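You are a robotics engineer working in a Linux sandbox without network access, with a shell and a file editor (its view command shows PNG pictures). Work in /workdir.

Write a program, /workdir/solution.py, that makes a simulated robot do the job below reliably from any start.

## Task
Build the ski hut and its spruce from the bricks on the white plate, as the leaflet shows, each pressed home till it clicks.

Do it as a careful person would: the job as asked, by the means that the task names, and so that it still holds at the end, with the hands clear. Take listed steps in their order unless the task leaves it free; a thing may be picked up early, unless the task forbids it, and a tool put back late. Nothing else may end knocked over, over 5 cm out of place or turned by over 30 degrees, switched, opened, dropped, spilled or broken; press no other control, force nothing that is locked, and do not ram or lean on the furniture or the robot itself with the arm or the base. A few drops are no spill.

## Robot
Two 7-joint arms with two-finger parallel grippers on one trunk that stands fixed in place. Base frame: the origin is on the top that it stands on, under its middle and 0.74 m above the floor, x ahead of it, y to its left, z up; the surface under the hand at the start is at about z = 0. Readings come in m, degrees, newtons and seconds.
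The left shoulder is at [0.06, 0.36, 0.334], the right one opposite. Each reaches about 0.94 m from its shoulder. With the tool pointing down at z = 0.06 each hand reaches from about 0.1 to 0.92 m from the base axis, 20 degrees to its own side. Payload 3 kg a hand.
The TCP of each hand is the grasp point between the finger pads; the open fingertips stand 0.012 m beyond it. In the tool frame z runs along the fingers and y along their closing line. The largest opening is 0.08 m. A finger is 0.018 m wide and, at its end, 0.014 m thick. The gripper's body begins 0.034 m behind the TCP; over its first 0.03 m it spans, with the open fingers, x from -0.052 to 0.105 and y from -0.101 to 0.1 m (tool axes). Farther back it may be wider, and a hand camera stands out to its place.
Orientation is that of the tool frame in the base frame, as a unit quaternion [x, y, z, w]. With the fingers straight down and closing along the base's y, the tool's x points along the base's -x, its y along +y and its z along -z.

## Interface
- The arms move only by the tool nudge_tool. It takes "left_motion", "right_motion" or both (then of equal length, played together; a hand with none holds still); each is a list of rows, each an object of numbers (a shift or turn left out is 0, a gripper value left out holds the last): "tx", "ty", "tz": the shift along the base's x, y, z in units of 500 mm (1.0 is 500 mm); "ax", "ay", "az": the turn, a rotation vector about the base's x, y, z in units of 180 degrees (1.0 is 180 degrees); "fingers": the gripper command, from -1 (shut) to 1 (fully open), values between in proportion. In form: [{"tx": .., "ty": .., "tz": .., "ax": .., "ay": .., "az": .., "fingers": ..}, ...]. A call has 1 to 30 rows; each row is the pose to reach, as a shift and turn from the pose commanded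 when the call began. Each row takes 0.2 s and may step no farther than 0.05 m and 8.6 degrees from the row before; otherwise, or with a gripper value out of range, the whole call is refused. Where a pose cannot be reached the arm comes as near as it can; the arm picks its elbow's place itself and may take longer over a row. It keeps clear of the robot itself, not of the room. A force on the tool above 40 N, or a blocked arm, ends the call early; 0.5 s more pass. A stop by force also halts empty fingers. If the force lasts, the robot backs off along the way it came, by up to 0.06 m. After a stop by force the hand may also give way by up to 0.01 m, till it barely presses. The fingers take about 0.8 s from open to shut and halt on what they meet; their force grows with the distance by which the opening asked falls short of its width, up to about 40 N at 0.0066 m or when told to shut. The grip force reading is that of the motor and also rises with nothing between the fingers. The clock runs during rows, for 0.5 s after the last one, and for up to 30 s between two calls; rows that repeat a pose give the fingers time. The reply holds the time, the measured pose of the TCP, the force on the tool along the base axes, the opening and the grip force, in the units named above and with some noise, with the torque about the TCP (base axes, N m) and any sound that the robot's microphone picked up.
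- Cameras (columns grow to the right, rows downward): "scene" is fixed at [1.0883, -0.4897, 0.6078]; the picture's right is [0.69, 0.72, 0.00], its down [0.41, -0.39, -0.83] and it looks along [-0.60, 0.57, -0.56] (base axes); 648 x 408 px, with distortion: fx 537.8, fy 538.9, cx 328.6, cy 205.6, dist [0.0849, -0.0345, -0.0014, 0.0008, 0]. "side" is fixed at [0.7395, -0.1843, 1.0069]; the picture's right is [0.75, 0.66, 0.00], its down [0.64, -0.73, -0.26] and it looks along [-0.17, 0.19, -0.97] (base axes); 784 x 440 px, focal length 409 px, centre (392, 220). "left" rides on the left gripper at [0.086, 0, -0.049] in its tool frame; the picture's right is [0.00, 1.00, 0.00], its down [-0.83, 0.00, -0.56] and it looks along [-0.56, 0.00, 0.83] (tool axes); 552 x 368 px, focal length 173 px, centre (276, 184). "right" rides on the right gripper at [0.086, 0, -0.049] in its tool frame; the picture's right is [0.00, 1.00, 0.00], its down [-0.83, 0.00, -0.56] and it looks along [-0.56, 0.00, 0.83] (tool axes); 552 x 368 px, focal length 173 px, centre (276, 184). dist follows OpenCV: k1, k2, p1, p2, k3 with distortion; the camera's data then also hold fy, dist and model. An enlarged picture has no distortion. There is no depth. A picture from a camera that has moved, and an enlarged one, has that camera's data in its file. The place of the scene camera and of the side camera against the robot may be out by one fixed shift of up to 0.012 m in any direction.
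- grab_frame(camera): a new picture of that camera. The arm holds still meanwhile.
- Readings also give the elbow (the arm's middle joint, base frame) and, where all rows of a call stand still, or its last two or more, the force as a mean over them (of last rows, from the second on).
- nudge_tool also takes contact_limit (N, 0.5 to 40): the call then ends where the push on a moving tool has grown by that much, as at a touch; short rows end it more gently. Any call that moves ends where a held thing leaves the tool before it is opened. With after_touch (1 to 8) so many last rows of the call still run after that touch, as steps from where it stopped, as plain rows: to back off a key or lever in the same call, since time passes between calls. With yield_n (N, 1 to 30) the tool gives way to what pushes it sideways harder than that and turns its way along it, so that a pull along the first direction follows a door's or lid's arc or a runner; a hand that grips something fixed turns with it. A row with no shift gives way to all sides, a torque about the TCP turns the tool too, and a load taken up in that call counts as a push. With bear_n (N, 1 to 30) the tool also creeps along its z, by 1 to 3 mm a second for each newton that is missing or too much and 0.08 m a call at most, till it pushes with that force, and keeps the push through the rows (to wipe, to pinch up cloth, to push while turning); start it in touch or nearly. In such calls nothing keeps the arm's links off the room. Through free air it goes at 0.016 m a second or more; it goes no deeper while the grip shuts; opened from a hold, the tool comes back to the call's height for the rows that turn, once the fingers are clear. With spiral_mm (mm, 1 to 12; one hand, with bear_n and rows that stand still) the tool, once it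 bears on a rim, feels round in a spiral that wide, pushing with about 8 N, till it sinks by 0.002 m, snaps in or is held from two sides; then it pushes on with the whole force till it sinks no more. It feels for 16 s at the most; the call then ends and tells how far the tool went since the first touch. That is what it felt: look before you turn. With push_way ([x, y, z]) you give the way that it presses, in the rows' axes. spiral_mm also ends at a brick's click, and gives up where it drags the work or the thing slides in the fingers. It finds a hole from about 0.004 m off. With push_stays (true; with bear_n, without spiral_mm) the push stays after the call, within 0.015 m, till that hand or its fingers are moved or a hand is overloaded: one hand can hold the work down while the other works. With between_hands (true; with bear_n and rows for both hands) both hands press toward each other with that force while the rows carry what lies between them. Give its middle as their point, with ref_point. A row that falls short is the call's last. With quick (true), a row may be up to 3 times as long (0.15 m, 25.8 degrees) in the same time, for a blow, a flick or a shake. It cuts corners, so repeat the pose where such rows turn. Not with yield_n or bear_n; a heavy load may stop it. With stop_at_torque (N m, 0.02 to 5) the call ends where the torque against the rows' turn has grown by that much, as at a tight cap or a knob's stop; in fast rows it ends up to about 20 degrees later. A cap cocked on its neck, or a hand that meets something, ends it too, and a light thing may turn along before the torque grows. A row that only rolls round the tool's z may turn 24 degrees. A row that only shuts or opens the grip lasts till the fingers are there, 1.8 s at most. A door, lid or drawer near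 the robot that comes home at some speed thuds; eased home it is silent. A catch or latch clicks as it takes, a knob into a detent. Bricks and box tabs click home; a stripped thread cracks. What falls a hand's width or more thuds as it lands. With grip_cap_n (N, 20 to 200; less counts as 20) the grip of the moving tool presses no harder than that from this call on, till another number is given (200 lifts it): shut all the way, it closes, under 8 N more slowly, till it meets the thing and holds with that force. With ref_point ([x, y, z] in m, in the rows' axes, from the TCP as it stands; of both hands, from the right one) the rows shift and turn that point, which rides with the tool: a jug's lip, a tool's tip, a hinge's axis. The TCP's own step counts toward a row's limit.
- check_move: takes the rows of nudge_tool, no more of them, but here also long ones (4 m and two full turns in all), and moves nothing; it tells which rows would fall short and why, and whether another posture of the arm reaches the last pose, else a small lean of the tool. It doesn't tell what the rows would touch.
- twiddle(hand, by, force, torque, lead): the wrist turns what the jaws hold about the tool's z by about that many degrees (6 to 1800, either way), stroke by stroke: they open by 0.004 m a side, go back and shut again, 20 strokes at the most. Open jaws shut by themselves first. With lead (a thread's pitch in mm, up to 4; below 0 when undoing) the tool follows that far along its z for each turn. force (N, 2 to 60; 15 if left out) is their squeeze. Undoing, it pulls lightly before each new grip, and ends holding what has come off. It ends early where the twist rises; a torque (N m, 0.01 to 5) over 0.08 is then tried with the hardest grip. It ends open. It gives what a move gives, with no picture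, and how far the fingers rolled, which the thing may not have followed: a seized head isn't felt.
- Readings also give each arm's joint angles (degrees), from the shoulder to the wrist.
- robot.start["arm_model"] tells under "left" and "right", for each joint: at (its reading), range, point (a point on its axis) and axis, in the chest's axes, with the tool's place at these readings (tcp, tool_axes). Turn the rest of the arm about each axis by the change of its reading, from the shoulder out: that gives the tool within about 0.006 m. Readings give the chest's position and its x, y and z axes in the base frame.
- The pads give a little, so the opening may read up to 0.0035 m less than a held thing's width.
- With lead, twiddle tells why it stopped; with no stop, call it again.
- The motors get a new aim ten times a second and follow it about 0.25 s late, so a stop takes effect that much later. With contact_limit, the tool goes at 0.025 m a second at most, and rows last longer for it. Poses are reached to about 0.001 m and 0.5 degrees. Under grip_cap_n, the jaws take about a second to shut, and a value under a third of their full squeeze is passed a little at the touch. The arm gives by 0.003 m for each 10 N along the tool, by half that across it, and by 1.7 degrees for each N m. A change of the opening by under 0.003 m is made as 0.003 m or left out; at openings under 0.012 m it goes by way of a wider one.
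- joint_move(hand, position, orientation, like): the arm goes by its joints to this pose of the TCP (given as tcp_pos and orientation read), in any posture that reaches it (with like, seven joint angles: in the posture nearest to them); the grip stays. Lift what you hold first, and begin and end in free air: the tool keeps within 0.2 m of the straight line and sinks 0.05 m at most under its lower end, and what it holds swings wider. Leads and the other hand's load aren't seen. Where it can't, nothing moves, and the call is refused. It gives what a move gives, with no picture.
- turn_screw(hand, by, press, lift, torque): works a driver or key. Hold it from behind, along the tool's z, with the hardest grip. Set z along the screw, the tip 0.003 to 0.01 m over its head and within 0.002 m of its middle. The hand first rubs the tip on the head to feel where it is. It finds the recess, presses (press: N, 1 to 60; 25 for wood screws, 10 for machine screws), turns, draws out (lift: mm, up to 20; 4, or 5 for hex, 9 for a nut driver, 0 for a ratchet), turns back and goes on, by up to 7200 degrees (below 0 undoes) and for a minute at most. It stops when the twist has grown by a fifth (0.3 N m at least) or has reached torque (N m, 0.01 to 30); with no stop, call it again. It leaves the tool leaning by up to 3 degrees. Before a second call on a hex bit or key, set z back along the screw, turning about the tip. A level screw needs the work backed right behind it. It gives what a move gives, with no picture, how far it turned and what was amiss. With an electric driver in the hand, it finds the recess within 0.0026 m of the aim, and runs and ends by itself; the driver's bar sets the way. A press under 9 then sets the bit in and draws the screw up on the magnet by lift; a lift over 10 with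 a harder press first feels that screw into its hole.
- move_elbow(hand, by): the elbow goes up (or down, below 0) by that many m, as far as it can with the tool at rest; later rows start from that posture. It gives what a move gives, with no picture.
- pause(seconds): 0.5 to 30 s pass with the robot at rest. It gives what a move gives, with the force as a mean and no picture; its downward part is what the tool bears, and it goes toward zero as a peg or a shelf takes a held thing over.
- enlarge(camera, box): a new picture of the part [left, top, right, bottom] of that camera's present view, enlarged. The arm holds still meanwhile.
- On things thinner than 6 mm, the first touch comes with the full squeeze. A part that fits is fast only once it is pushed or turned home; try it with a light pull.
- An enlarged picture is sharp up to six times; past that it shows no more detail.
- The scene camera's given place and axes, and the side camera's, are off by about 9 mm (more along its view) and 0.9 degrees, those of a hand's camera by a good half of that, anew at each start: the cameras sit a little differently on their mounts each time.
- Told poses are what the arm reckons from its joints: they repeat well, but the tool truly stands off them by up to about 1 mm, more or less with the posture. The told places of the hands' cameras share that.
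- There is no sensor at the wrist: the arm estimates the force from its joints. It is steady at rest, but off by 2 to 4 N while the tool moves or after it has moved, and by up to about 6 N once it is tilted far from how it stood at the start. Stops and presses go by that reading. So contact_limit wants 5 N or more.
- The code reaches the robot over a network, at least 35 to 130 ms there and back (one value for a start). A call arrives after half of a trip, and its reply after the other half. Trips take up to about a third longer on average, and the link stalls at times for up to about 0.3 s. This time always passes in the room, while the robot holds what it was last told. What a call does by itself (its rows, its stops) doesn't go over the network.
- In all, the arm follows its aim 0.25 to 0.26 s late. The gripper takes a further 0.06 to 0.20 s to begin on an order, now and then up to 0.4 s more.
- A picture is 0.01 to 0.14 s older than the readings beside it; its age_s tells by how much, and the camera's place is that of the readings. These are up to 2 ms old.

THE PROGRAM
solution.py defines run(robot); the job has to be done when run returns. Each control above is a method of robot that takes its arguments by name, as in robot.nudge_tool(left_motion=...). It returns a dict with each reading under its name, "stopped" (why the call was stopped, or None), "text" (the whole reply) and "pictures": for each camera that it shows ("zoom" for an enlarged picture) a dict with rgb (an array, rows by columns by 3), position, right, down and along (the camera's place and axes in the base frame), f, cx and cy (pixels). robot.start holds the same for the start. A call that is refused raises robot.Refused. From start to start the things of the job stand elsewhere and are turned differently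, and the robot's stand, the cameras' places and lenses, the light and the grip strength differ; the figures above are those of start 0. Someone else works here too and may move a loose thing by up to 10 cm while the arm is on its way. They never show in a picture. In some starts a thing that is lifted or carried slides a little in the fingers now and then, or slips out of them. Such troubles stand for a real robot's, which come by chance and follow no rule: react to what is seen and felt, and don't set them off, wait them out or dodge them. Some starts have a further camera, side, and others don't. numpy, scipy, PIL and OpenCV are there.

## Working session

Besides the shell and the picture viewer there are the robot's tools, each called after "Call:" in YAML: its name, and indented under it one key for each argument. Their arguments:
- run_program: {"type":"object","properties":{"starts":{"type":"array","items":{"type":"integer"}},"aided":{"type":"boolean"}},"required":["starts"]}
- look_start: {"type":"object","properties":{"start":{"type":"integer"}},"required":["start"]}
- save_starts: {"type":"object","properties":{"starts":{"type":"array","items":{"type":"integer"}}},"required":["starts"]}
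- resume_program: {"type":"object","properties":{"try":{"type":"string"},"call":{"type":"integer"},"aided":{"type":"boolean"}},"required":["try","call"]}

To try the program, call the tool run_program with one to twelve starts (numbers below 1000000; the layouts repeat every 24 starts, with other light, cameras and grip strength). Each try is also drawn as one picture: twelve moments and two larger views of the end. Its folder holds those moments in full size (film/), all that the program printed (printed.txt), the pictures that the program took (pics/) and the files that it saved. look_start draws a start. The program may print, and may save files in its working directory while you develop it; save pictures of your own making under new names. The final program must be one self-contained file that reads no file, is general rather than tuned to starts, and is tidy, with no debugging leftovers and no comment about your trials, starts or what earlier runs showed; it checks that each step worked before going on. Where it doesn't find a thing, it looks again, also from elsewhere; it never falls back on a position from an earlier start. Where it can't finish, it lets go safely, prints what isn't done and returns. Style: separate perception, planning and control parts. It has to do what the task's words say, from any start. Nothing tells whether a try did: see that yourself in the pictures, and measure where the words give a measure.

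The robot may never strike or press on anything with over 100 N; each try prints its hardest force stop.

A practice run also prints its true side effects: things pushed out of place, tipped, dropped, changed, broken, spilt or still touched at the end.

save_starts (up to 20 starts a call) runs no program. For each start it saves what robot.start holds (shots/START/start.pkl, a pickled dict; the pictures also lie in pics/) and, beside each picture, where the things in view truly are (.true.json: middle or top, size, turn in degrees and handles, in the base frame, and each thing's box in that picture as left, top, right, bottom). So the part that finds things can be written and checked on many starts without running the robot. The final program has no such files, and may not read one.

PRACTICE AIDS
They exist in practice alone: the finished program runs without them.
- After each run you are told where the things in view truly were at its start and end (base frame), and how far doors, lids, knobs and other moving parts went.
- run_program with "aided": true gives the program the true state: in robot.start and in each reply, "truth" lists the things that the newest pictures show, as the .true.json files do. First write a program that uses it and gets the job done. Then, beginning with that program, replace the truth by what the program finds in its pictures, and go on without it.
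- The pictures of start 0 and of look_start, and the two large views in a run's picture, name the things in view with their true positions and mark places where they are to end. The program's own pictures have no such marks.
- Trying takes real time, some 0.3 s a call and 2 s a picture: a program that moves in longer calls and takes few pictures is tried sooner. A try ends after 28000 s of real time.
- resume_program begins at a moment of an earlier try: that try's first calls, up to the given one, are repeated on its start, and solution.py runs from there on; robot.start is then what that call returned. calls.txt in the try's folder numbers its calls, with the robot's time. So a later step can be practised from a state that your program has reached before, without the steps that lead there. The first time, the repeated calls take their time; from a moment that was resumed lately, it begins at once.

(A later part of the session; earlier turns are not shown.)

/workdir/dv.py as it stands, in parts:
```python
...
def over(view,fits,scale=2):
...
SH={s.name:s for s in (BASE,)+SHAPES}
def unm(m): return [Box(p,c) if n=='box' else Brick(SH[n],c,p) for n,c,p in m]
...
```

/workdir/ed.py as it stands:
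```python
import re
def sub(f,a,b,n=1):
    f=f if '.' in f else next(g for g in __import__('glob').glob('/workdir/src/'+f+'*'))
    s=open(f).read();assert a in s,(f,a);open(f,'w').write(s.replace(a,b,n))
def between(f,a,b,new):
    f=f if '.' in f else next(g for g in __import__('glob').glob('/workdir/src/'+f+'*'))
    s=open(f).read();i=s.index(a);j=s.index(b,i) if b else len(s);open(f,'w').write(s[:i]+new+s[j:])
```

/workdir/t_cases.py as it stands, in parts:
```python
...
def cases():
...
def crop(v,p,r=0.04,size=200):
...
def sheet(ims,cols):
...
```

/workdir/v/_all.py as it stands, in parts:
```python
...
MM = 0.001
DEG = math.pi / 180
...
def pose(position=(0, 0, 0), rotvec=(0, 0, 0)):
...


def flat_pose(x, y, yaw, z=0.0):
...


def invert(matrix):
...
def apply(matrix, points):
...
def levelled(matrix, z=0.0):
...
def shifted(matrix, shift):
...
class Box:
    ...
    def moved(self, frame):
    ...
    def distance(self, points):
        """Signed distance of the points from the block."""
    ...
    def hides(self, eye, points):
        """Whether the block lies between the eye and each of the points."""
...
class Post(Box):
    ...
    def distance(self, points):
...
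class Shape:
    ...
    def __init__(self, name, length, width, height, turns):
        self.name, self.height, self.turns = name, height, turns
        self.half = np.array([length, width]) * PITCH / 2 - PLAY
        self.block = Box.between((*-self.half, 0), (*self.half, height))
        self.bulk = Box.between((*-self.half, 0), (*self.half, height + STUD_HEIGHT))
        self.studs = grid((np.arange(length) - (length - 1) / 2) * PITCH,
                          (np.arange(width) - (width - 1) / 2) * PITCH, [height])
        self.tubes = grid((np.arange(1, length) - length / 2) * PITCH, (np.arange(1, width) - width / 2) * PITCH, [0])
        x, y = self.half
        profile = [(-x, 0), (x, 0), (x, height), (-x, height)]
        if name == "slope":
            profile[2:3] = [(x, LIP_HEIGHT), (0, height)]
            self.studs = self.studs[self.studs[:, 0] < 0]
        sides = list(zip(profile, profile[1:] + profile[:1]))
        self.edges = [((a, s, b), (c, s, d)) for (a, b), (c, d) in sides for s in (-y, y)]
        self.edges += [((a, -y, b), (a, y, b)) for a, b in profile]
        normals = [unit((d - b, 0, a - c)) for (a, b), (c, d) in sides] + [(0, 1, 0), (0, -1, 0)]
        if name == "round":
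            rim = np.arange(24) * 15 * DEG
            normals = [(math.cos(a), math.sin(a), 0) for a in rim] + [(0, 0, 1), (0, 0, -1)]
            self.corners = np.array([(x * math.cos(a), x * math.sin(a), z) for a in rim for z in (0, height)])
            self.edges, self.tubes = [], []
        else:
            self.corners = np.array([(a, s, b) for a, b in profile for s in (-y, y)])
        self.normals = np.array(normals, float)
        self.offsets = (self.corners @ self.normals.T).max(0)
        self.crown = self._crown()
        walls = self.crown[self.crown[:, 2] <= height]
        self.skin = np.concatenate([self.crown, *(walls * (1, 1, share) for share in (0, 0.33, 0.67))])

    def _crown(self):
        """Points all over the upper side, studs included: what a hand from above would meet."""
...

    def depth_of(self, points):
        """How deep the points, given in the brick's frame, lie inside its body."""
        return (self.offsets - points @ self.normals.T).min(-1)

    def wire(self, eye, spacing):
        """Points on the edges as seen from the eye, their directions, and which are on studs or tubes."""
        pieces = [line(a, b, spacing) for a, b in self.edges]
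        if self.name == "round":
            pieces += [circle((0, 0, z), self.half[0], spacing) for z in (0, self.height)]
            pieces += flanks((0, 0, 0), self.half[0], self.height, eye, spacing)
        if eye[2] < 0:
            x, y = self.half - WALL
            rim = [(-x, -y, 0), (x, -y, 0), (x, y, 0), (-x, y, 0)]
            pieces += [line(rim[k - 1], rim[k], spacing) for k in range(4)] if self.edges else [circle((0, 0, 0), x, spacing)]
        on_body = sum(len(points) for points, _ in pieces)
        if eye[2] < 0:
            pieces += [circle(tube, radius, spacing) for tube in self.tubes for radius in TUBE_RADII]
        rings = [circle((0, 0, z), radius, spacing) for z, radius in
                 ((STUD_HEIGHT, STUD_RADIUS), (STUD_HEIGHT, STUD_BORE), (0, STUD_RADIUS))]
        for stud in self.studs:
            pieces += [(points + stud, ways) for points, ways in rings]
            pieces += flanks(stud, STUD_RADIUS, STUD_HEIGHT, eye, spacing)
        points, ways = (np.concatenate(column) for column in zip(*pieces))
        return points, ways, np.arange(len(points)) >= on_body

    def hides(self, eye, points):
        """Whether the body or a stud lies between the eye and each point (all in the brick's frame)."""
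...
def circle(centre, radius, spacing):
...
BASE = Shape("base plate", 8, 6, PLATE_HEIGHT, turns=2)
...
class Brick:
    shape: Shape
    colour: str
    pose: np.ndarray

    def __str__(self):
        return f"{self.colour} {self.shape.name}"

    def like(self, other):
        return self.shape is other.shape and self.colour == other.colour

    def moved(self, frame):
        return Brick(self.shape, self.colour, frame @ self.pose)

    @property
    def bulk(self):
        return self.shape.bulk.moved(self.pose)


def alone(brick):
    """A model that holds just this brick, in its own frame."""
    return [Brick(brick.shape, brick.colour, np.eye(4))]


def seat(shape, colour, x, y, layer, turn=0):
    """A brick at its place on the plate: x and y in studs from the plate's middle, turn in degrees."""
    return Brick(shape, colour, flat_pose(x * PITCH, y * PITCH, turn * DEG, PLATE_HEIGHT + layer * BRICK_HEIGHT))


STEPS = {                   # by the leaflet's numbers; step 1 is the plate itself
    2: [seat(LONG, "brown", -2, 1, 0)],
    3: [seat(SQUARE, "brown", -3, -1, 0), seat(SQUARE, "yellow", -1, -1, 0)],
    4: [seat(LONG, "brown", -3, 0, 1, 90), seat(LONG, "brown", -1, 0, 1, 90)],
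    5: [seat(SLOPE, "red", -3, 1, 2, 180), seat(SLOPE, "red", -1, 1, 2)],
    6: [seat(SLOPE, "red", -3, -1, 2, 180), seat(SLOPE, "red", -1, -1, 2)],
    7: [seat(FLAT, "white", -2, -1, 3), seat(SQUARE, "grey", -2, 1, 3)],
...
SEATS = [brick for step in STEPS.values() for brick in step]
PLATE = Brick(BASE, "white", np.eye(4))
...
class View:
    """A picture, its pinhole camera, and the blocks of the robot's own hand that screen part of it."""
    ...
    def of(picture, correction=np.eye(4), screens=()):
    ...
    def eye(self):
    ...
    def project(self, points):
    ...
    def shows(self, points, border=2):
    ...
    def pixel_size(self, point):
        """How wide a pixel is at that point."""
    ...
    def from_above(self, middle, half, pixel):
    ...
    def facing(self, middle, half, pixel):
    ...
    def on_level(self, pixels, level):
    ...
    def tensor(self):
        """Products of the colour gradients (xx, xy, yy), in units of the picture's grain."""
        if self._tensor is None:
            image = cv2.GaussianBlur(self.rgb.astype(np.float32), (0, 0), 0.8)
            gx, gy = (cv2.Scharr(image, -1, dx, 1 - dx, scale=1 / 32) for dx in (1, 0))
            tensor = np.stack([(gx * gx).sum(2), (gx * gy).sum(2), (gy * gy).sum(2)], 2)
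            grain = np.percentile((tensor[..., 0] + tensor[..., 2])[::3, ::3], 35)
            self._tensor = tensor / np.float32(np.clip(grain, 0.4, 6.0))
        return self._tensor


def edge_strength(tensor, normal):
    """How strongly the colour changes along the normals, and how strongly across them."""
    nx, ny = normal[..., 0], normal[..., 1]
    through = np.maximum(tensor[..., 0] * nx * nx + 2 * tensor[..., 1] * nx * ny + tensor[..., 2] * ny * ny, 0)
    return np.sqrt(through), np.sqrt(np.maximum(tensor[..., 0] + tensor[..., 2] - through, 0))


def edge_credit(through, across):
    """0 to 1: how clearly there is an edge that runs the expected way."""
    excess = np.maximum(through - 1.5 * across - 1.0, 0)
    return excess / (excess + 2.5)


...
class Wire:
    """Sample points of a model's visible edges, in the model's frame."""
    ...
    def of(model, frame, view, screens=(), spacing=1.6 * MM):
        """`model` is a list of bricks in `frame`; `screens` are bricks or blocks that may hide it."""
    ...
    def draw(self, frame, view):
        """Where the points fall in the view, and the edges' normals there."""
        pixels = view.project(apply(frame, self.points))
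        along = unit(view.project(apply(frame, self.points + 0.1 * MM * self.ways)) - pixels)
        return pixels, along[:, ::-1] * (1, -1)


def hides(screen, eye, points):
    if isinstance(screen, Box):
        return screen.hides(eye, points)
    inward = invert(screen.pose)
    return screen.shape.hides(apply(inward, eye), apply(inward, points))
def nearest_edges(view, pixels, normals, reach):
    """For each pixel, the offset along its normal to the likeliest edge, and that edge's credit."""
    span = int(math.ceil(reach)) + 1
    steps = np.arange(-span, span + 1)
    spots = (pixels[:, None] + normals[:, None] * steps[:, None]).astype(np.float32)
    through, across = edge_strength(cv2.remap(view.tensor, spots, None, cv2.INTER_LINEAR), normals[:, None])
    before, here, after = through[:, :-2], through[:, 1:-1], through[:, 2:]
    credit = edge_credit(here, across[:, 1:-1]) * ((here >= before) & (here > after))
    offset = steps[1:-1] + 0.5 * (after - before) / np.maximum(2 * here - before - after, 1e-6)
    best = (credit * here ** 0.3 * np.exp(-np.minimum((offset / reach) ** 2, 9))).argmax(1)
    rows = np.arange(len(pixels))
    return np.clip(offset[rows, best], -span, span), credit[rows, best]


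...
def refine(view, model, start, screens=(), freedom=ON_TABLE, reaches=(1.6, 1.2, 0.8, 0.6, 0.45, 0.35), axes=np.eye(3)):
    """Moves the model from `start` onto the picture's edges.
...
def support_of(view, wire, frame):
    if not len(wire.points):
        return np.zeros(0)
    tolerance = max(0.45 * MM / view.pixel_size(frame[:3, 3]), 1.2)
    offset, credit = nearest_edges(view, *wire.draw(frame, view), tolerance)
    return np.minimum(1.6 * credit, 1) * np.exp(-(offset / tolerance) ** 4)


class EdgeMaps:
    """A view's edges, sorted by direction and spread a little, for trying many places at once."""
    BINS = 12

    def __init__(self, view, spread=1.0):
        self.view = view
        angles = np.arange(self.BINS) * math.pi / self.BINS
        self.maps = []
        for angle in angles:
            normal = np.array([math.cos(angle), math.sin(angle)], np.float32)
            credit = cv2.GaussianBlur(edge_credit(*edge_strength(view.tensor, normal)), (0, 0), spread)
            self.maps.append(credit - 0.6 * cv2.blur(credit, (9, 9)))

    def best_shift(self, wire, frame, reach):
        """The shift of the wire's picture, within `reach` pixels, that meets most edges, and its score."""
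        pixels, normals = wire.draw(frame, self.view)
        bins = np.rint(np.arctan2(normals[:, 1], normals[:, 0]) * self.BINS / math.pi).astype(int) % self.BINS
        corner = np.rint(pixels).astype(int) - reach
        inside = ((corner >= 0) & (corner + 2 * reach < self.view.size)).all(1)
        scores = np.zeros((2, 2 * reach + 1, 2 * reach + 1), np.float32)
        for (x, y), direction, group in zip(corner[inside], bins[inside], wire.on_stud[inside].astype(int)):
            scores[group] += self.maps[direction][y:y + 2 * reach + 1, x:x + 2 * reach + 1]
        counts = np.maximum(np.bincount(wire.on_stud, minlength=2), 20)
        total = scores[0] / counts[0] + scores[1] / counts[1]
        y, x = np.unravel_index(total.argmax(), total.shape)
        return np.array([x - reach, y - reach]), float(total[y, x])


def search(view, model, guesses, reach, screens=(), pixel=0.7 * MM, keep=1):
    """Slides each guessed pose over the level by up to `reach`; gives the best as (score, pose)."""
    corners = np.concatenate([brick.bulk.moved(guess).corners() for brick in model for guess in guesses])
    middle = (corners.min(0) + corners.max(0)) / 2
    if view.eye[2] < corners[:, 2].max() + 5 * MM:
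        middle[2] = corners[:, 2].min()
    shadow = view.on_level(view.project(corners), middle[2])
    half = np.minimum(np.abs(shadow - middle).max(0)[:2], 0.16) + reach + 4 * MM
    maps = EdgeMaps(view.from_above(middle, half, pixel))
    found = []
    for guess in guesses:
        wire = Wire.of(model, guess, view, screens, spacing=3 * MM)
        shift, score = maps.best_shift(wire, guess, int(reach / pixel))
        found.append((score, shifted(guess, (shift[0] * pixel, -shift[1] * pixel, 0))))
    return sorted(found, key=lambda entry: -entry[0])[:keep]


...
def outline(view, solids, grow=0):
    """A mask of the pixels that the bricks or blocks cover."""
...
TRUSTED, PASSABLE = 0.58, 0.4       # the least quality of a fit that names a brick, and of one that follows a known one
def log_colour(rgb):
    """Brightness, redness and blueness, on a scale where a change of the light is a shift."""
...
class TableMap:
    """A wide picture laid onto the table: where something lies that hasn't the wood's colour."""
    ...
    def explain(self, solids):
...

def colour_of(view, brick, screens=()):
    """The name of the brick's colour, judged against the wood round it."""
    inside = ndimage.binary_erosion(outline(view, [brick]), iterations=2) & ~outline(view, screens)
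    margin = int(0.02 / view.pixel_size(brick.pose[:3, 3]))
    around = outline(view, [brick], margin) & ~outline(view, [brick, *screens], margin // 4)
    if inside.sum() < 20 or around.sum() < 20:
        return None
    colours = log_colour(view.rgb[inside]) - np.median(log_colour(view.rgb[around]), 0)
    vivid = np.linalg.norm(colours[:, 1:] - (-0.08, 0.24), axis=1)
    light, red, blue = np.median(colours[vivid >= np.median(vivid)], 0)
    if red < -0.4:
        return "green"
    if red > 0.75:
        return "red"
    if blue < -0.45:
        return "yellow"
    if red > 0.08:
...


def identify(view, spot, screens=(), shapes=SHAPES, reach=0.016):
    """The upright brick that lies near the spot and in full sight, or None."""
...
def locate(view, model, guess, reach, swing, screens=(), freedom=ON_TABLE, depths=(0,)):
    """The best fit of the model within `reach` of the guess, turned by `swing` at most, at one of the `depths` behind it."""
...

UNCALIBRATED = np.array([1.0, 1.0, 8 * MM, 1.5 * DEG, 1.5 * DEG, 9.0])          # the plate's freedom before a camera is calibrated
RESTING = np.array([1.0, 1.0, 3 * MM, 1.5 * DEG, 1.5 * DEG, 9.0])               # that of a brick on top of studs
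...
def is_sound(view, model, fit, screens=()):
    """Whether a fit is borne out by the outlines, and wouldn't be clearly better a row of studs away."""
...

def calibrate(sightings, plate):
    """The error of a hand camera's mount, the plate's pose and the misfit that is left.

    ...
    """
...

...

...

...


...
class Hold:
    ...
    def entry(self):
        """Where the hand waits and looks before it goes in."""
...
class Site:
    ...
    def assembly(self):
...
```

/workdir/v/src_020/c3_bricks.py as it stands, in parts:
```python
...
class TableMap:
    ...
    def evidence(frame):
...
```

View /workdir/v/a.png

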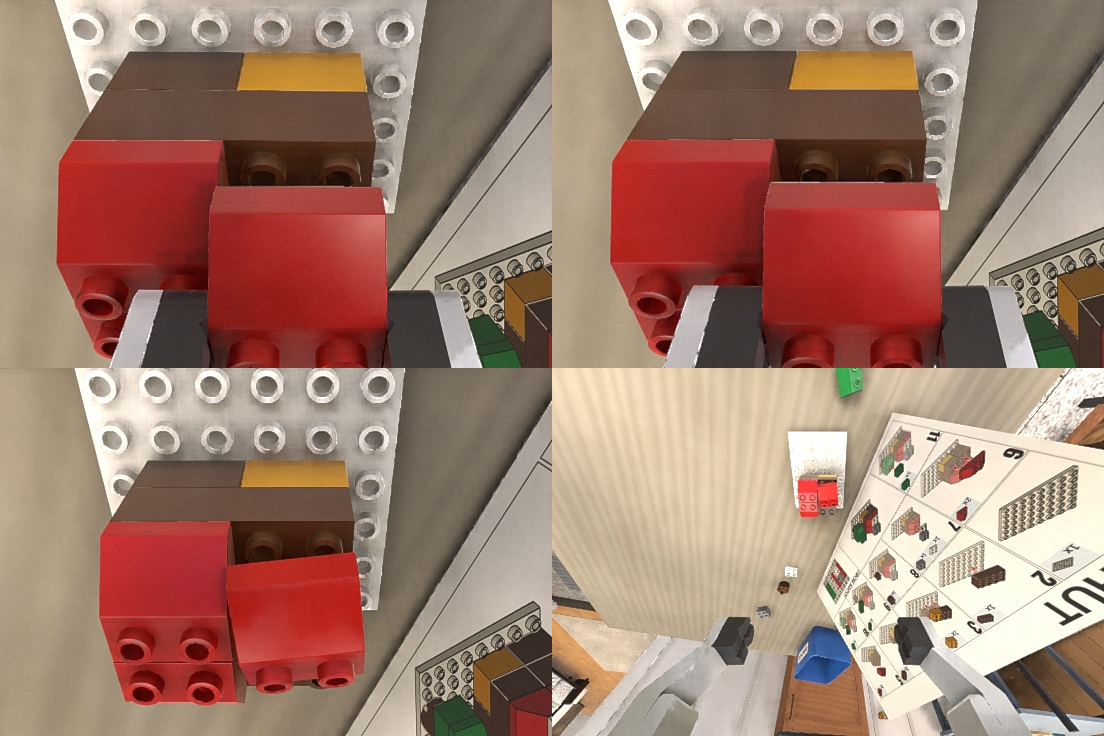

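```bash
cd /workdir && python - <<'EOF'
from ed import *
# ---------- parts
sub('b_','''        self.skin = np.concatenate([self.crown, *(walls * (1, 1, share) for share in (0, 0.33, 0.67))])
''','''        self.skin = np.concatenate([self.crown, *(walls * (1, 1, share) for share in (0, 0.33, 0.67))])
        self.centre_of_mass = self.skin.mean(0)
''')
sub('b_','''    @property
    def bulk(self):
        return self.shape.bulk.moved(self.pose)
''','''    @property
    def bulk(self):
        return self.shape.bulk.moved(self.pose)

    @property
    def middle(self):
        return self.bulk.pose[:3, 3]

    @property
    def skin(self):
        return apply(self.pose, self.shape.skin)

    @property
    def stands(self):
        """Whether it stands upright on the table."""
        return self.pose[2, 2] > math.cos(6 * DEG) and self.pose[2, 3] < 5 * MM

    def depth_of(self, points):
        """How deep the points lie inside its body."""
        return (self.shape.offsets - apply(invert(self.pose), points) @ self.shape.normals.T).min(-1)
''')
between('b_','    def depth_of(self, points):\n        """How deep the points, given','    def wire(','')
# ---------- view
sub('c1','''            self._tensor = tensor / np.float32(np.clip(grain, 0.4, 6.0))
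        return self._tensor
''','''            self._tensor = tensor / np.float32(np.clip(grain, 0.4, 6.0))
        return self._tensor

    def without(self, bricks):
        """The view with the edges wiped out that these bricks account for."""
        view, kept = copy.copy(self), np.ones(self.rgb.shape[:2], np.uint8)
        bricks = [brick for brick in bricks if self.shows(brick.skin).any()]
        if bricks:
            width = max(2, round(0.6 * MM / self.pixel_size(bricks[0].middle)))
            pixels, normals = Wire.of(bricks, np.eye(4), self, spacing=0.7 * MM).draw(np.eye(4), self)
            offset, credit = nearest_edges(self, pixels, normals, width)
            for pixel in np.rint(pixels + normals * offset[:, None])[(credit > 0.25) & (np.abs(offset) < width)]:
                cv2.circle(kept, pixel.astype(int), width, 0, -1)
        view._tensor = self.tensor * kept[..., None]
        return view
''')
sub('c1','''        return pixels, along[:, ::-1] * (1, -1)
''','''        return pixels, along[:, ::-1] * (1, -1)

    def weights(self, frame, view, spacing):
        """For each point, one over the number of points that crowd together with it in the view."""
        spots = view.project(apply(frame, self.points)) * view.pixel_size(frame[:3, 3]) / spacing
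        return 1 / np.maximum(1 - np.linalg.norm(spots[:, None] - spots, axis=2), 0).sum(1)
''')
sub('c1','''    span = int(math.ceil(reach)) + 1
''','''    if not len(pixels):
        return np.zeros((2, 0))
    span = int(math.ceil(reach)) + 1
''')
sub('c1','''    if not len(wire.points):
        return np.zeros(0)
    tolerance''','''    tolerance''')
between('c1','class EdgeMaps:','def search(','''class EdgeMaps:
    """A view's edges, sorted by direction and spread a little, for trying all shifts within `reach` pixels at once."""
    BINS = 12

    def __init__(self, view, reach, spread=1.0):
        self.view, self.reach, maps = view, reach, []
        for angle in np.arange(self.BINS) * math.pi / self.BINS:
            normal = np.array([math.cos(angle), math.sin(angle)], np.float32)
            credit = cv2.GaussianBlur(edge_credit(*edge_strength(view.tensor, normal)), (0, 0), spread)
            maps.append(np.pad(credit - 0.6 * cv2.blur(credit, (9, 9)), reach))
        self.windows = np.lib.stride_tricks.sliding_window_view(np.array(maps), (2 * reach + 1,) * 2, axis=(1, 2))

    def best_shift(self, wire, frame, weights):
        """The score of the shift across the view at which the wire meets most edges, and the shifted frame."""
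        pixels, normals = wire.draw(frame, self.view)
        bins = np.rint(np.arctan2(normals[:, 1], normals[:, 0]) * self.BINS / math.pi).astype(int) % self.BINS
        x, y = np.rint(pixels).astype(int).clip(0, self.view.size - 1).T
        scores = np.tensordot(np.float32(weights), self.windows[bins, y, x], 1)
        shift = np.array(np.unravel_index(scores.argmax(), scores.shape))[::-1] - self.reach
        return float(scores.max()), self.view.camera[:3, :2] @ shift


''')
sub('c1','''    maps = EdgeMaps(view.from_above(middle, half, pixel))
''','''    maps = EdgeMaps(view.from_above(middle, half, pixel), int(reach / pixel))
''')
sub('c1','''        shift, score = maps.best_shift(wire, guess, int(reach / pixel))
        found.append((score, shifted(guess, (shift[0] * pixel, -shift[1] * pixel, 0))))
''','''        score, shift = maps.best_shift(wire, guess, 1 / np.maximum(np.bincount(wire.on_stud, minlength=2), 20)[wire.on_stud * 1])
        found.append((score, shifted(guess, shift * pixel)))
''')
sub('c1','"""The score of the shift across the view at which the wire meets most edges, and the shifted frame."""','"""The score of the shift across the view at which the wire meets most edges, and that shift in pixels."""')
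# ---------- bricks
sub('c3','''UNCALIBRATED = ''','''TUMBLED = np.array([12 * MM] * 3 + [9.0] * 3)                                   # the freedom of a brick that has fallen
UNCALIBRATED = ''')
sub('c3','''def calibrate(sightings''','''def evidence(view, brick):
    """How much of its edges' length the view bears out, less what it doesn't; in units of about 2 mm."""
    wire = Wire.of(alone(brick), brick.pose, view)
    return wire.weights(brick.pose, view, 2 * MM) @ (support_of(view, wire, brick.pose) - PASSABLE)


def tumbled_guesses(view, model, spot, known):
    """Poses in all orientations near the spot at which the model meets many new edges, the likeliest first."""
    pixel, reach, step, shape = 0.7 * MM, 0.014, 12 * DEG, model[0].shape
    window = view.facing(spot, np.linalg.norm(shape.bulk.half) + reach + 6 * MM, pixel).without(known)
    maps, front, found = EdgeMaps(window, int(reach / pixel), spread=1.5), shifted(window.camera, spot - view.eye), []
    for polar in np.arange(step / 2, math.pi, step):
        count = math.ceil(2 * math.pi * math.sin(polar) / shape.turns / step)
        for azimuth in np.linspace(0, 2 * math.pi / shape.turns, count, endpoint=False):
            aspect = pose(rotvec=(0, polar, 0)) @ flat_pose(0, 0, azimuth)
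            wire = Wire.of(model, front @ aspect, window, spacing=3 * MM)
            weights = wire.weights(front @ aspect, window, 3 * MM)
            for frame in (front @ flat_pose(0, 0, spin) @ aspect for spin in np.arange(0, 2 * math.pi, step)):
                score, shift = maps.best_shift(wire, frame, weights / math.sqrt(weights.sum()))
                found.append((score, shifted(frame, shift * pixel)))
    return [frame for _, frame in sorted(found, key=lambda entry: -entry[0])]


def recognise(view, spot, suspects, known):
    """The brick near the spot, or None: any that stands upright, or one like the suspects lying any way up."""
    rest, found = view.without(known), [identify(view, spot, [brick for brick in known if brick.shape is BASE or not brick.stands])]
    for shape, colour in {(suspect.shape, suspect.colour) for suspect in suspects}:
        model = [Brick(shape, colour, invert(shape.bulk.pose))]
        for guess in tumbled_guesses(view, model, spot, known)[:40]:
            fit = refine(rest, model, guess, freedom=TUMBLED, reaches=(2.6, 2, 1.6, 1.6, 1.2, 0.8, 0.6, 0.45, 0.35))
            brick = model[0].moved(fit.pose)
            overlap = max(-brick.skin[:, 2].min(), *(other.depth_of(brick.skin).max() for other in known))
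            if fit.quality > PASSABLE and fit.wire.in_sight > 0.7 and overlap < 6 * MM and evidence(rest, brick) > 15:
                if colour_of(view, brick, [other for other in known if other.shape is BASE]) == colour:
                    found.append(Brick(shape, colour, levelled(brick.pose)) if brick.stands else brick)
    return max(filter(None, found), key=lambda brick: evidence(rest, brick), default=None)


def odd_spots(view, assembly, known):
    """Yields points just over or beside the assembly where the view has most edges that no known brick accounts for."""
    tensor, span = view.without(known).tensor, 0.014 / view.pixel_size(assembly[0].middle)
    strength = np.sqrt(tensor[..., 0] + tensor[..., 2])
    density = cv2.GaussianBlur(edge_credit(strength, 1.5) * ~outline(view, view.screens, 3), (0, 0), 0.6 * span)
    density *= outline(view, assembly, grow=int(span))
    while density.max() > 0:
        pixel = cv2.minMaxLoc(density)[3]
        cv2.circle(density, pixel, int(1.3 * span), 0, -1)
        ray = np.linspace(view.eye, view.on_level(pixel, 0.012), 200)
        near = np.min([brick.bulk.distance(ray) for brick in assembly], 0) < 0.011
        yield ray[near.argmax() if near.any() else -1]


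def calibrate(sightings''')
EOF
cat > t_stray.py <<'EOF'
from t_cases import *
import sys
C=cases();rng=np.random.default_rng(0);good=n=0
for k,c in enumerate(C):
    p=np.array(c['truth'][1])
    if not c['onplate'] or math.dist(p[:2],c['plate'][:2,3])>0.1: continue
    for vv in c['views']:
        v=c['L'].view(vv[2])
        if not v.shows(p,30): continue
        model=[PLATE]+[SEATS[i] for i in c['built']]
        fit=locate(v,model,c['plate'],6*MM,2*DEG);snd=is_sound(v,model,fit)
        asm=[b.moved(fit.pose) for b in model];known=asm+[b for b in unm(c['loose']) if b.pose[2,3]==0]
        sus=[Brick(SH[c['kind'][0]],c['kind'][1],np.eye(4))];t=time.time();res=None;ds=[]
        for j,spot in enumerate(itertools.islice(odd_spots(v,asm,known),6)):
            ds.append(round(np.linalg.norm(spot-p)*1e3))
            res=recognise(v,spot,sus,known)
            if res and res.like(sus[0]): break
        ok=res and res.like(sus[0]) and abs(math.acos(min(1,res.pose[2,2]))/DEG-c['truth'][3])<8 and np.linalg.norm(res.middle-p)<0.008
        n+=1;good+=bool(ok)
        print(k,*c['kind'],c['truth'][3],'sound' if snd else 'UNSOUND','OK' if ok else '--',ds,res,*(('%.0f'%(math.acos(min(1,res.pose[2,2]))/DEG),np.round((res.middle-p)*1e3),'e %.0f'%evidence(v.without(known),res)) if res else ()),'d %.2f t %.0f'%(np.linalg.norm(p-v.eye),time.time()-t),flush=True)
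print(good,n)
EOF
python t_stray.py
```

```text
0 slope green 0 sound -- [15, 12, 23, 27, 34, 37] None d 0.13 t 14
0 slope green 0 sound -- [14, 12, 23, 27, 34, 34] None d 0.13 t 13
1 2x2 grey 0 sound -- [10, 69] grey 2x2 1 [-54. -24.  19.] e 17 d 0.19 t 2
1 2x2 grey 0 sound -- [67, 53, 8, 17, 14, 75] None d 0.35 t 7
2 2x4 green 22 sound OK [94, 100, 82, 109, 94, 16] green 2x4 22 [-0.  1. -0.] e 121 d 0.17 t 12
2 2x4 green 22 sound -- [86, 94, 89, 93, 25] green 2x4 22 [12. -9. -2.] e 62 d 0.34 t 11
3 2x2 yellow 22 sound OK [13] yellow 2x2 21 [ 1. -1. -0.] e 74 d 0.18 t 1
3 2x2 yellow 22 sound OK [10] yellow 2x2 22 [ 0. -2. -0.] e 79 d 0.35 t 2
5 2x2 brown 0 sound -- [111, 118, 90, 104, 84, 74] None d 0.18 t 7
5 2x2 brown 0 sound OK [118, 109, 89, 14] brown 2x2 1 [-1. -2.  3.] e 43 d 0.35 t 5
15 2x4 green 0 sound OK [52, 20] green 2x4 1 [ 0.  0. -0.] e 82 d 0.18 t 4
15 2x4 green 0 sound -- [24] green 2x4 1 [-5. 15.  1.] e 32 d 0.34 t 2
16 2x2 grey 0 sound -- [91, 71, 81, 71, 14, 18] None d 0.18 t 7
16 2x2 grey 0 sound -- [88, 76, 7, 56, 11, 83] None d 0.35 t 7
17 2x2 brown 0 sound -- [37, 64, 36, 66, 83, 57] None d 0.19 t 6
17 2x2 brown 0 sound -- [64, 78, 47, 63, 65, 49] green 2x2 0 [-51. -19. -10.] e 26 d 0.35 t 6
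23 2x2 grey 1 sound -- [10, 14, 13, 25, 23, 23] None d 0.19 t 6
23 2x2 grey 1 sound -- [14, 12, 18, 19, 24, 26] None d 0.35 t 6
24 2x4 brown 180 sound -- [118, 112, 105, 97, 97, 87] None d 0.19 t 10
24 2x4 brown 180 sound -- [99, 118, 112, 97, 83, 113] None d 0.36 t 11
27 round brown 180 sound OK [16] brown round 179 [ 0.  1. -1.] e 46 d 0.17 t 1
27 round brown 180 sound OK [16] brown round 179 [-1.  2. -3.] e 37 d 0.34 t 1
30 2x2 grey 0 sound OK [11] grey 2x2 0 [-1. -0. -0.] e 50 d 0.18 t 1
30 2x2 grey 0 sound OK [11] grey 2x2 1 [-0. -1. -0.] e 61 d 0.34 t 1
31 flat 2x2 white 176 sound OK [11] white flat 2x2 176 [ 1. -0.  0.] e 69 d 0.22 t 1
31 flat 2x2 white 176 sound OK [11] white flat 2x2 176 [ 1. -1.  0.] e 70 d 0.22 t 1
34 2x4 brown 0 sound -- [28] brown 2x4 0 [ 1. 16. -0.] e 42 d 0.17 t 2
34 2x4 brown 0 sound OK [30, 14] brown 2x4 2 [-1. -0.  1.] e 57 d 0.33 t 4
35 slope red 0 sound OK [90, 78, 84, 8] red slope 0 [-1. -0.  0.] e 42 d 0.18 t 9
35 slope red 0 sound -- [78, 82, 90, 14, 61, 14] None d 0.33 t 13
36 2x4 brown 90 sound -- [130] brown 2x4 0 [-39. 112.   5.] e 31 d 0.20 t 2
36 2x4 brown 90 sound OK [91, 13] brown 2x4 89 [-1.  1. -0.] e 48 d 0.36 t 4
47 slope red 1 sound OK [10] red slope 1 [-0. -1. -1.] e 53 d 0.18 t 2
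47 slope red 1 sound OK [11] red slope 1 [ 0. -0. -1.] e 47 d 0.35 t 2
48 slope red 112 sound -- [102] red slope 1 [ 27. -99.   4.] e 39 d 0.19 t 2
48 slope red 112 sound OK [11] red slope 112 [ 1.  0. -2.] e 36 d 0.36 t 2
17 36
```

```bash
cd /workdir && python - <<'EOF'
from ed import *
between('c3','def colour_of(','    colours = log_colour(view.rgb[inside])','''def colour_of(view, brick, others=()):
    """The name of the brick's colour, judged against the wood round it and the other bricks."""
    screens = [other for other in others if hides(other, view.eye, brick.skin).mean() > 0.15]
    inside = ndimage.binary_erosion(outline(view, [brick]), iterations=2) & ~outline(view, screens)
    margin = int(0.02 / view.pixel_size(brick.middle))
    rings = (outline(view, [brick], width * margin) & ~outline(view, [brick, *others], margin // 4) for width in (1, 2, 4))
    around = next((ring for ring in rings if ring.sum() > margin ** 2), None)
    if inside.sum() < 20 or around is None:
        return None
''')
sub('c3','''    pixel, reach, step, shape = 0.7 * MM, 0.014, 12 * DEG, model[0].shape
''','''    pixel, step, shape = 0.7 * MM, 12 * DEG, model[0].shape
    reach = shape.half[0] + 2 * MM
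''')
between('c3','def recognise(','def odd_spots(','''def fallen_bricks(view, spot, kind, known):
    """Yields the ways in which a brick of this kind could be lying near the spot, any way up."""
    rest, model = view.without(known), [Brick(*kind, invert(kind[0].bulk.pose))]
    for guess in tumbled_guesses(view, model, spot, known)[:40]:
        fit = refine(rest, model, guess, freedom=TUMBLED, reaches=(2.6, 2, 1.6, 1.6, 1.2, 0.8, 0.6, 0.45, 0.35))
        brick = model[0].moved(fit.pose)
        overlap = max(-brick.skin[:, 2].min(), *(other.depth_of(brick.skin).max() for other in known))
        if fit.wire.in_sight > 0.7 and overlap < 6 * MM and evidence(rest, brick) > 18:
            yield Brick(*kind, levelled(brick.pose)) if brick.stands else brick


def recognise(view, spots, suspects, assembly, loose):
    """The plainest new brick near the spots, or None: any that stands upright, or one like the suspects."""
    known, kinds = assembly + loose, {(suspect.shape, suspect.colour) for suspect in suspects}
    found = [identify(view, spot, assembly) for spot in spots]
    found += [brick for spot in spots for kind in kinds for brick in fallen_bricks(view, spot, kind, known)]
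    rest = view.without(known)
    found = sorted(filter(None, found), key=lambda brick: -evidence(rest, brick))
    return next((brick for brick in found if brick.stands and brick.pose[2, 3] == 0 or colour_of(view, brick, known) == brick.colour), None)


''')
sub('c3','''if brick.stands and brick.pose[2, 3] == 0 or colour_of(view, brick, known) == brick.colour), None)''','''if colour_of(view, brick, known) == brick.colour), None)''')
EOF
cat > t_stray.py <<'EOF'
from t_cases import *
import sys
C=cases();rng=np.random.default_rng(0);good=n=0
mode=sys.argv[1]
def near_truth(c,known):
    v=c['L'].view(c['views'][-1][1]);p=np.array(c['truth'][1])
    if not v.shows(p,30): return None
    kind=(SH[c['kind'][0]],c['kind'][1]);rest=v.without(known)
    return max(fallen_bricks(v,p,kind,known),key=lambda b:evidence(rest,b),default=None) or Brick(*kind,flat_pose(*p[:2],c['truth'][2]*DEG,p[2]-0.0116))
earlier={}
for k,c in enumerate(C):
    p=np.array(c['truth'][1]);E=earlier.setdefault(c['run'],[])
    model=[PLATE]+[SEATS[i] for i in c['built']];loose=[b for b in unm(c['loose']) if b.pose[2,3]==0]+list(E)
    sus=[Brick(SH[c['kind'][0]],c['kind'][1],np.eye(4))];asm=[b.moved(c['plate']) for b in model]
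    onp=c['onplate'] and math.dist(p[:2],c['plate'][:2,3])<0.1
    for vv in c['views']:
        t=time.time()
        if mode=='P':
            if not onp: continue
            v=c['L'].view(vv[2])
            if not v.shows(p,30): continue
            fit=locate(v,model,c['plate'],6*MM,2*DEG);asm=[b.moved(fit.pose) for b in model]
            spots=list(itertools.islice(odd_spots(v,asm,asm+loose),4))
        else:
            if onp: continue
            v=c['L'].view(vv[1]);w=c['L'].view(vv[0])
            if not v.shows(p,30): continue
            table=TableMap(w,unm(c['furniture'])+asm);table.explain(loose)
            spots=sorted(itertools.islice(table.spots(),40),key=lambda s:math.dist(s[:2],p[:2]))[:1]
        ds=[round(np.linalg.norm(s-p)*1e3) for s in spots]
        res=recognise(v,spots,sus,asm,loose) if ds and min(ds)<60 else None
        ok=res and res.like(sus[0]) and abs(math.acos(min(1,res.pose[2,2]))/DEG-c['truth'][3])<8 and np.linalg.norm(res.middle-p)<0.008
        n+=1;good+=bool(ok)
        if not ok or evidence(v.without(asm+loose),res)<28: print(k,*c['kind'],c['truth'][3],'OK' if ok else '--',ds,res,*(('%.0f'%(math.acos(min(1,res.pose[2,2]))/DEG),np.round((res.middle-p)*1e3),'e %.0f'%evidence(v.without(asm+loose),res)) if res else ()),'d %.2f t %.0f'%(np.linalg.norm(p-v.eye),time.time()-t),flush=True)
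    b=near_truth(c,asm+loose)
    if b: E.append(b)
print(good,n)
EOF
export OMP_NUM_THREADS=1 OPENBLAS_NUM_THREADS=1; python t_stray.py P > v/p.txt 2>&1 & python t_stray.py T > v/t.txt 2>&1; wait; cat v/p.txt v/t.txt
```

```text
5 2x2 brown 0 -- [73, 13, 62, 53] None d 0.18 t 5
17 2x2 brown 0 OK [37, 36, 44, 6] brown 2x2 1 [ 1.  1. -1.] e 21 d 0.19 t 4
17 2x2 brown 0 OK [12, 11, 34, 18] brown 2x2 4 [2. 0. 0.] e 20 d 0.35 t 5
23 2x2 grey 1 OK [10, 14, 13, 25] grey 2x2 1 [ 1. -0.  1.] e 20 d 0.19 t 5
23 2x2 grey 1 -- [14, 12, 18, 19] None d 0.35 t 5
24 2x4 brown 180 -- [97, 87, 107, 111] None d 0.19 t 0
24 2x4 brown 180 -- [98, 85, 127, 69] None d 0.36 t 0
48 slope red 112 -- [15, 14, 22, 25] None d 0.19 t 9
48 slope red 112 -- [11, 18, 24, 22] None d 0.36 t 8
30 36
6 round brown 90 -- [7] None d 0.35 t 1
20 flat 2x2 white 140 OK [5] white flat 2x2 139 [ 0. -1.  6.] e 25 d 0.35 t 1
39 slope green 0 -- [3] green slope 12 [-4. -2. -1.] e 26 d 0.21 t 2
43 round brown 90 OK [6] brown round 90 [ 0. -0. -2.] e 28 d 0.18 t 1
43 round brown 90 OK [6] brown round 90 [-0. -1. -1.] e 22 d 0.35 t 1
51 round brown 89 -- [10] green slope 0 [ 7. 19. -4.] e 36 d 0.37 t 1
67 70
```

```bash
cd /workdir && cat > t_dbg.py <<'EOF'
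from t_cases import *
C=cases()
for k,j,w in ((5,0,2),(48,0,2),(48,1,2),(39,0,1),(39,1,1),(6,1,1)):
    c=C[k];p=np.array(c['truth'][1]);v=c['L'].view(c['views'][j][w])
    model=[PLATE]+[SEATS[i] for i in c['built']];loose=[b for b in unm(c['loose']) if b.pose[2,3]==0];asm=[b.moved(c['plate']) for b in model];known=asm+loose
    kind=(SH[c['kind'][0]],c['kind'][1]);rest=v.without(known)
    F=sorted(fallen_bricks(v,p,kind,known),key=lambda b:-evidence(rest,b))
    print(k,j,len(F),[(round(evidence(rest,b)),round(math.acos(min(1,b.pose[2,2]))/DEG),colour_of(v,b,known)) for b in F[:5]])
    b=identify(v,p,asm)
    if b: print('  upright',b,evidence(rest,b))
c=C[48];c5=C[5]
sheet([cv2.resize(x,(552,368)) for x in (c['L'].view(c['views'][0][2]).rgb,c5['L'].view(c5['views'][0][2]).rgb,C[39]['L'].view(C[39]['views'][0][1]).rgb,C[6]['L'].view(C[6]['views'][1][1]).rgb)],2)
EOF
python t_dbg.py
```

```text
5 0 0 []
48 0 2 [(39, 112, 'red'), (39, 112, 'red')]
48 1 2 [(36, 112, 'red'), (36, 112, 'red')]
39 0 7 [(26, 12, 'green'), (-10, 0, 'green'), (-10, 0, 'green'), (-10, 0, 'green'), (-10, 0, 'green')]
  upright green slope 25.283294764656937
39 1 6 [(-6, 0, 'green'), (-6, 0, 'green'), (-6, 0, 'green'), (-6, 0, 'green'), (-6, 0, 'green')]
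  upright green slope 32.425876446712245
6 1 0 []
```

View /workdir/v/a.png

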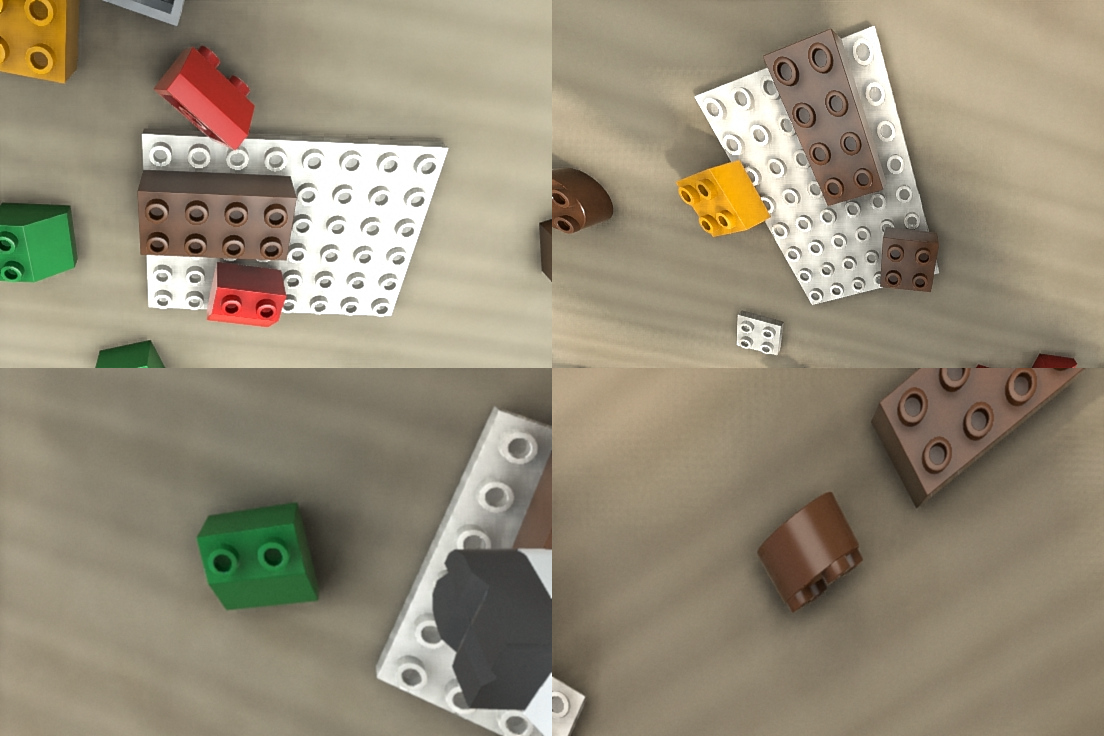

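```bash
cd /workdir && cat > t_dbg.py <<'EOF'
from t_cases import *
C=cases();ims=[]
for k,j,w in ((5,0,2),(48,0,2),(6,1,1)):
    c=C[k];p=np.array(c['truth'][1]);v=c['L'].view(c['views'][j][w])
    model=[PLATE]+[SEATS[i] for i in c['built']];loose=[b for b in unm(c['loose']) if b.pose[2,3]==0];asm=[b.moved(c['plate']) for b in model];known=asm+loose
    kind=(SH[c['kind'][0]],c['kind'][1]);rest=v.without(known);m=[Brick(*kind,invert(kind[0].bulk.pose))]
    G=tumbled_guesses(v,m,p,known);R=[]
    for i,g in enumerate(G[:400]):
        f=refine(rest,m,g,freedom=TUMBLED,reaches=(2.6,2,1.6,1.6,1.2,.8,.6,.45,.35));b=m[0].moved(f.pose)
        R.append((round(evidence(rest,b)),i,round(math.acos(min(1,b.pose[2,2]))/DEG),round(math.acos(min(1,g[2,2]))/DEG),np.round((b.middle-p)*1e3).tolist(),round(1e3*max(-b.skin[:,2].min(),*(o.depth_of(b.skin).max() for o in known))),f))
    print(k,[round(math.acos(min(1,g[2,2]))/DEG) for g in G[:25]])
    R.sort(key=lambda r:-r[0])
    for r in R[:5]: print('  ',r[:-1])
    ims.append(crop(View(over(v,[R[0][-1]],1),v.camera,v.focal,v.centre),p,size=360))
    t=rest.tensor;ims.append(crop(View(np.repeat(np.uint8(255*edge_credit(np.sqrt(t[...,0]+t[...,2]),0))[...,None],3,2),v.camera,v.focal,v.centre),p,size=360))
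sheet(ims[0::2]+ims[1::2],3)
EOF
python t_dbg.py
```

```text
5 [6, 6, 18, 30, 10, 13, 42, 12, 24, 29, 11, 21, 22, 24, 18, 42, 54, 53, 138, 15, 13, 19, 25, 36, 28]
   (17, 21, 4, 19, [-0.0, -1.0, 1.0], -4)
   (16, 0, 0, 6, [-1.0, -1.0, 0.0], -5)
   (16, 1, 0, 6, [-1.0, -1.0, 0.0], -5)
   (16, 5, 1, 13, [-1.0, -1.0, 0.0], -4)
   (16, 7, 4, 12, [-0.0, -1.0, 1.0], -4)
48 [103, 115, 103, 103, 92, 115, 112, 92, 103, 114, 88, 103, 88, 100, 77, 115, 17, 112, 92, 77, 127, 115, 115, 103, 65]
   (39, 1, 112, 115, [1.0, 0.0, -0.0], 1)
   (39, 15, 112, 115, [1.0, 0.0, -0.0], 1)
   (39, 57, 112, 115, [1.0, 0.0, -0.0], 0)
   (39, 98, 112, 117, [1.0, 0.0, -0.0], 1)
   (39, 267, 112, 115, [1.0, 0.0, -0.0], 1)
6 [141, 142, 142, 141, 118, 141, 140, 141, 142, 117, 130, 143, 142, 140, 129, 118, 147, 117, 140, 129, 144, 136, 118, 143, 123]
   (28, 174, 89, 83, [1.0, -0.0, -4.0], 4)
   (28, 327, 89, 95, [1.0, -0.0, -4.0], 4)
   (28, 340, 89, 95, [1.0, -0.0, -4.0], 4)
   (27, 98, 89, 83, [1.0, -0.0, -3.0], 3)
   (21, 138, 90, 83, [1.0, 0.0, -5.0], 5)
```

View /workdir/v/a.png

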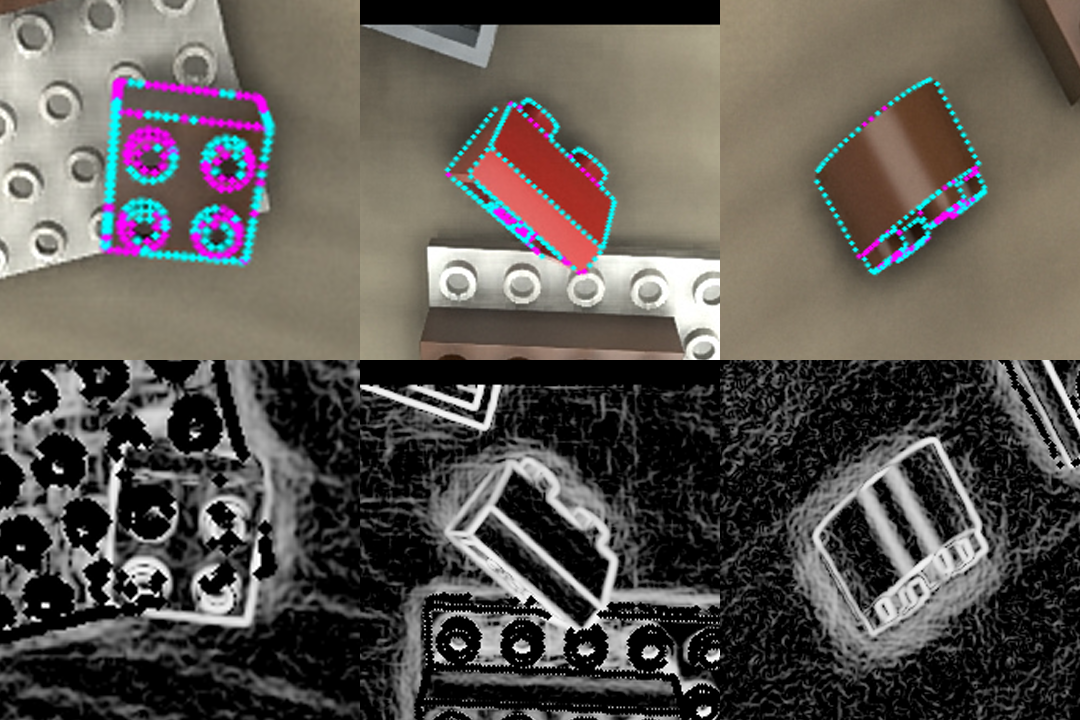

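```bash
cd /workdir && python - <<'EOF'
from ed import *
between('c1','    def without(self, bricks):','def edge_strength','''    def without(self, bricks):
        """The view with the edges wiped out that these bricks account for."""
        view, kept = copy.copy(self), np.ones(self.rgb.shape[:2], np.uint8)
        bricks = [brick for brick in bricks if self.shows(brick.skin).any()]
        if bricks:
            width = max(2, round(0.6 * MM / self.pixel_size(bricks[0].middle)))
            pixels, normals = Wire.of(bricks, np.eye(4), self, spacing=0.7 * MM).draw(np.eye(4), self)
            offset, credit = nearest_edges(self, pixels, normals, width)
            met, (x, y), votes = (credit > 0.25) & (np.abs(offset) < width), np.rint(pixels).astype(int).T, np.zeros(kept.shape)
            np.add.at(votes, (y, x), met - 0.6)
            met &= cv2.GaussianBlur(votes, (0, 0), 5 * width)[y, x] > 0
            for pixel in np.rint(pixels + normals * offset[:, None])[met]:
                cv2.circle(kept, pixel.astype(int), width, 0, -1)
        view._tensor = self.tensor * kept[..., None]
        return view


''')
EOF
cat > t_dbg2.py <<'EOF'
from t_cases import *
import sys,dev
C=cases();rng=np.random.default_rng(1)
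def variant(k,spread,size):
    def init(self,view,reach,spread_=1.0,**kw):
        self.view,self.reach,maps=view,reach,[]
        for angle in np.arange(self.BINS)*math.pi/self.BINS:
            normal=np.array([math.cos(angle),math.sin(angle)],np.float32)
            credit=cv2.GaussianBlur(edge_credit(*edge_strength(view.tensor,normal)),(0,0),spread)
            maps.append(np.pad(credit-k*cv2.blur(credit,(size,size)),reach))
        self.windows=np.lib.stride_tricks.sliding_window_view(np.array(maps),(2*reach+1,)*2,axis=(1,2))
    EdgeMaps.__init__=init
V=[(0.6,1.5,9),(1.0,1.5,15),(1.0,1.0,9),(0.6,1.0,9)][int(sys.argv[1])::2];res={v:[] for v in V}
for k,c in enumerate(C):
    p=np.array(c['truth'][1])
    if not(c['truth'][3]>5 or p[2]>0.014) or c['truth'][3]>130 and k not in(20,27): continue
    v=c['L'].view(c['views'][-1][1])
    if not v.shows(p,30): continue
    known=[b.moved(c['plate']) for b in [PLATE]+[SEATS[i] for i in c['built']]]
    kind=(SH[c['kind'][0]],c['kind'][1]);rest=v.without(known);m=[Brick(*kind,invert(kind[0].bulk.pose))];spot=p+rng.normal(0,0.006,3)
    for var in V:
        variant(*var);G=tumbled_guesses(v,m,spot,known);r=999
        for i,g in enumerate(G[:150]):
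            if abs(math.acos(min(1,g[2,2]))/DEG-c['truth'][3])>25: continue
            f=refine(rest,m,g,freedom=TUMBLED,reaches=(2.6,2,1.6,1.6,1.2,.8,.6,.45,.35));b=m[0].moved(f.pose)
            if abs(math.acos(min(1,b.pose[2,2]))/DEG-c['truth'][3])<5 and np.linalg.norm(b.middle-p)<0.007 and evidence(rest,b)>18: r=i;break
        res[var].append((r,k))
for v in V: print(v,sorted(res[v])[-8:])
EOF
export OMP_NUM_THREADS=1 OPENBLAS_NUM_THREADS=1; python t_dbg2.py 0 > v/p.txt 2>&1 & python t_dbg2.py 1 > v/t.txt 2>&1; wait; cat v/p.txt v/t.txt
```

```text
(0.6, 1.5, 9) [(0, 51), (0, 55), (1, 5), (2, 52), (10, 43), (10, 48), (29, 27), (999, 6)]
(1.0, 1.0, 9) [(0, 51), (1, 15), (2, 11), (3, 55), (10, 43), (10, 48), (18, 52), (30, 27)]
(1.0, 1.5, 15) [(1, 15), (2, 5), (3, 51), (7, 43), (9, 52), (30, 27), (49, 48), (999, 6)]
(0.6, 1.0, 9) [(0, 51), (0, 55), (1, 5), (4, 52), (9, 43), (16, 48), (29, 27), (69, 6)]
```

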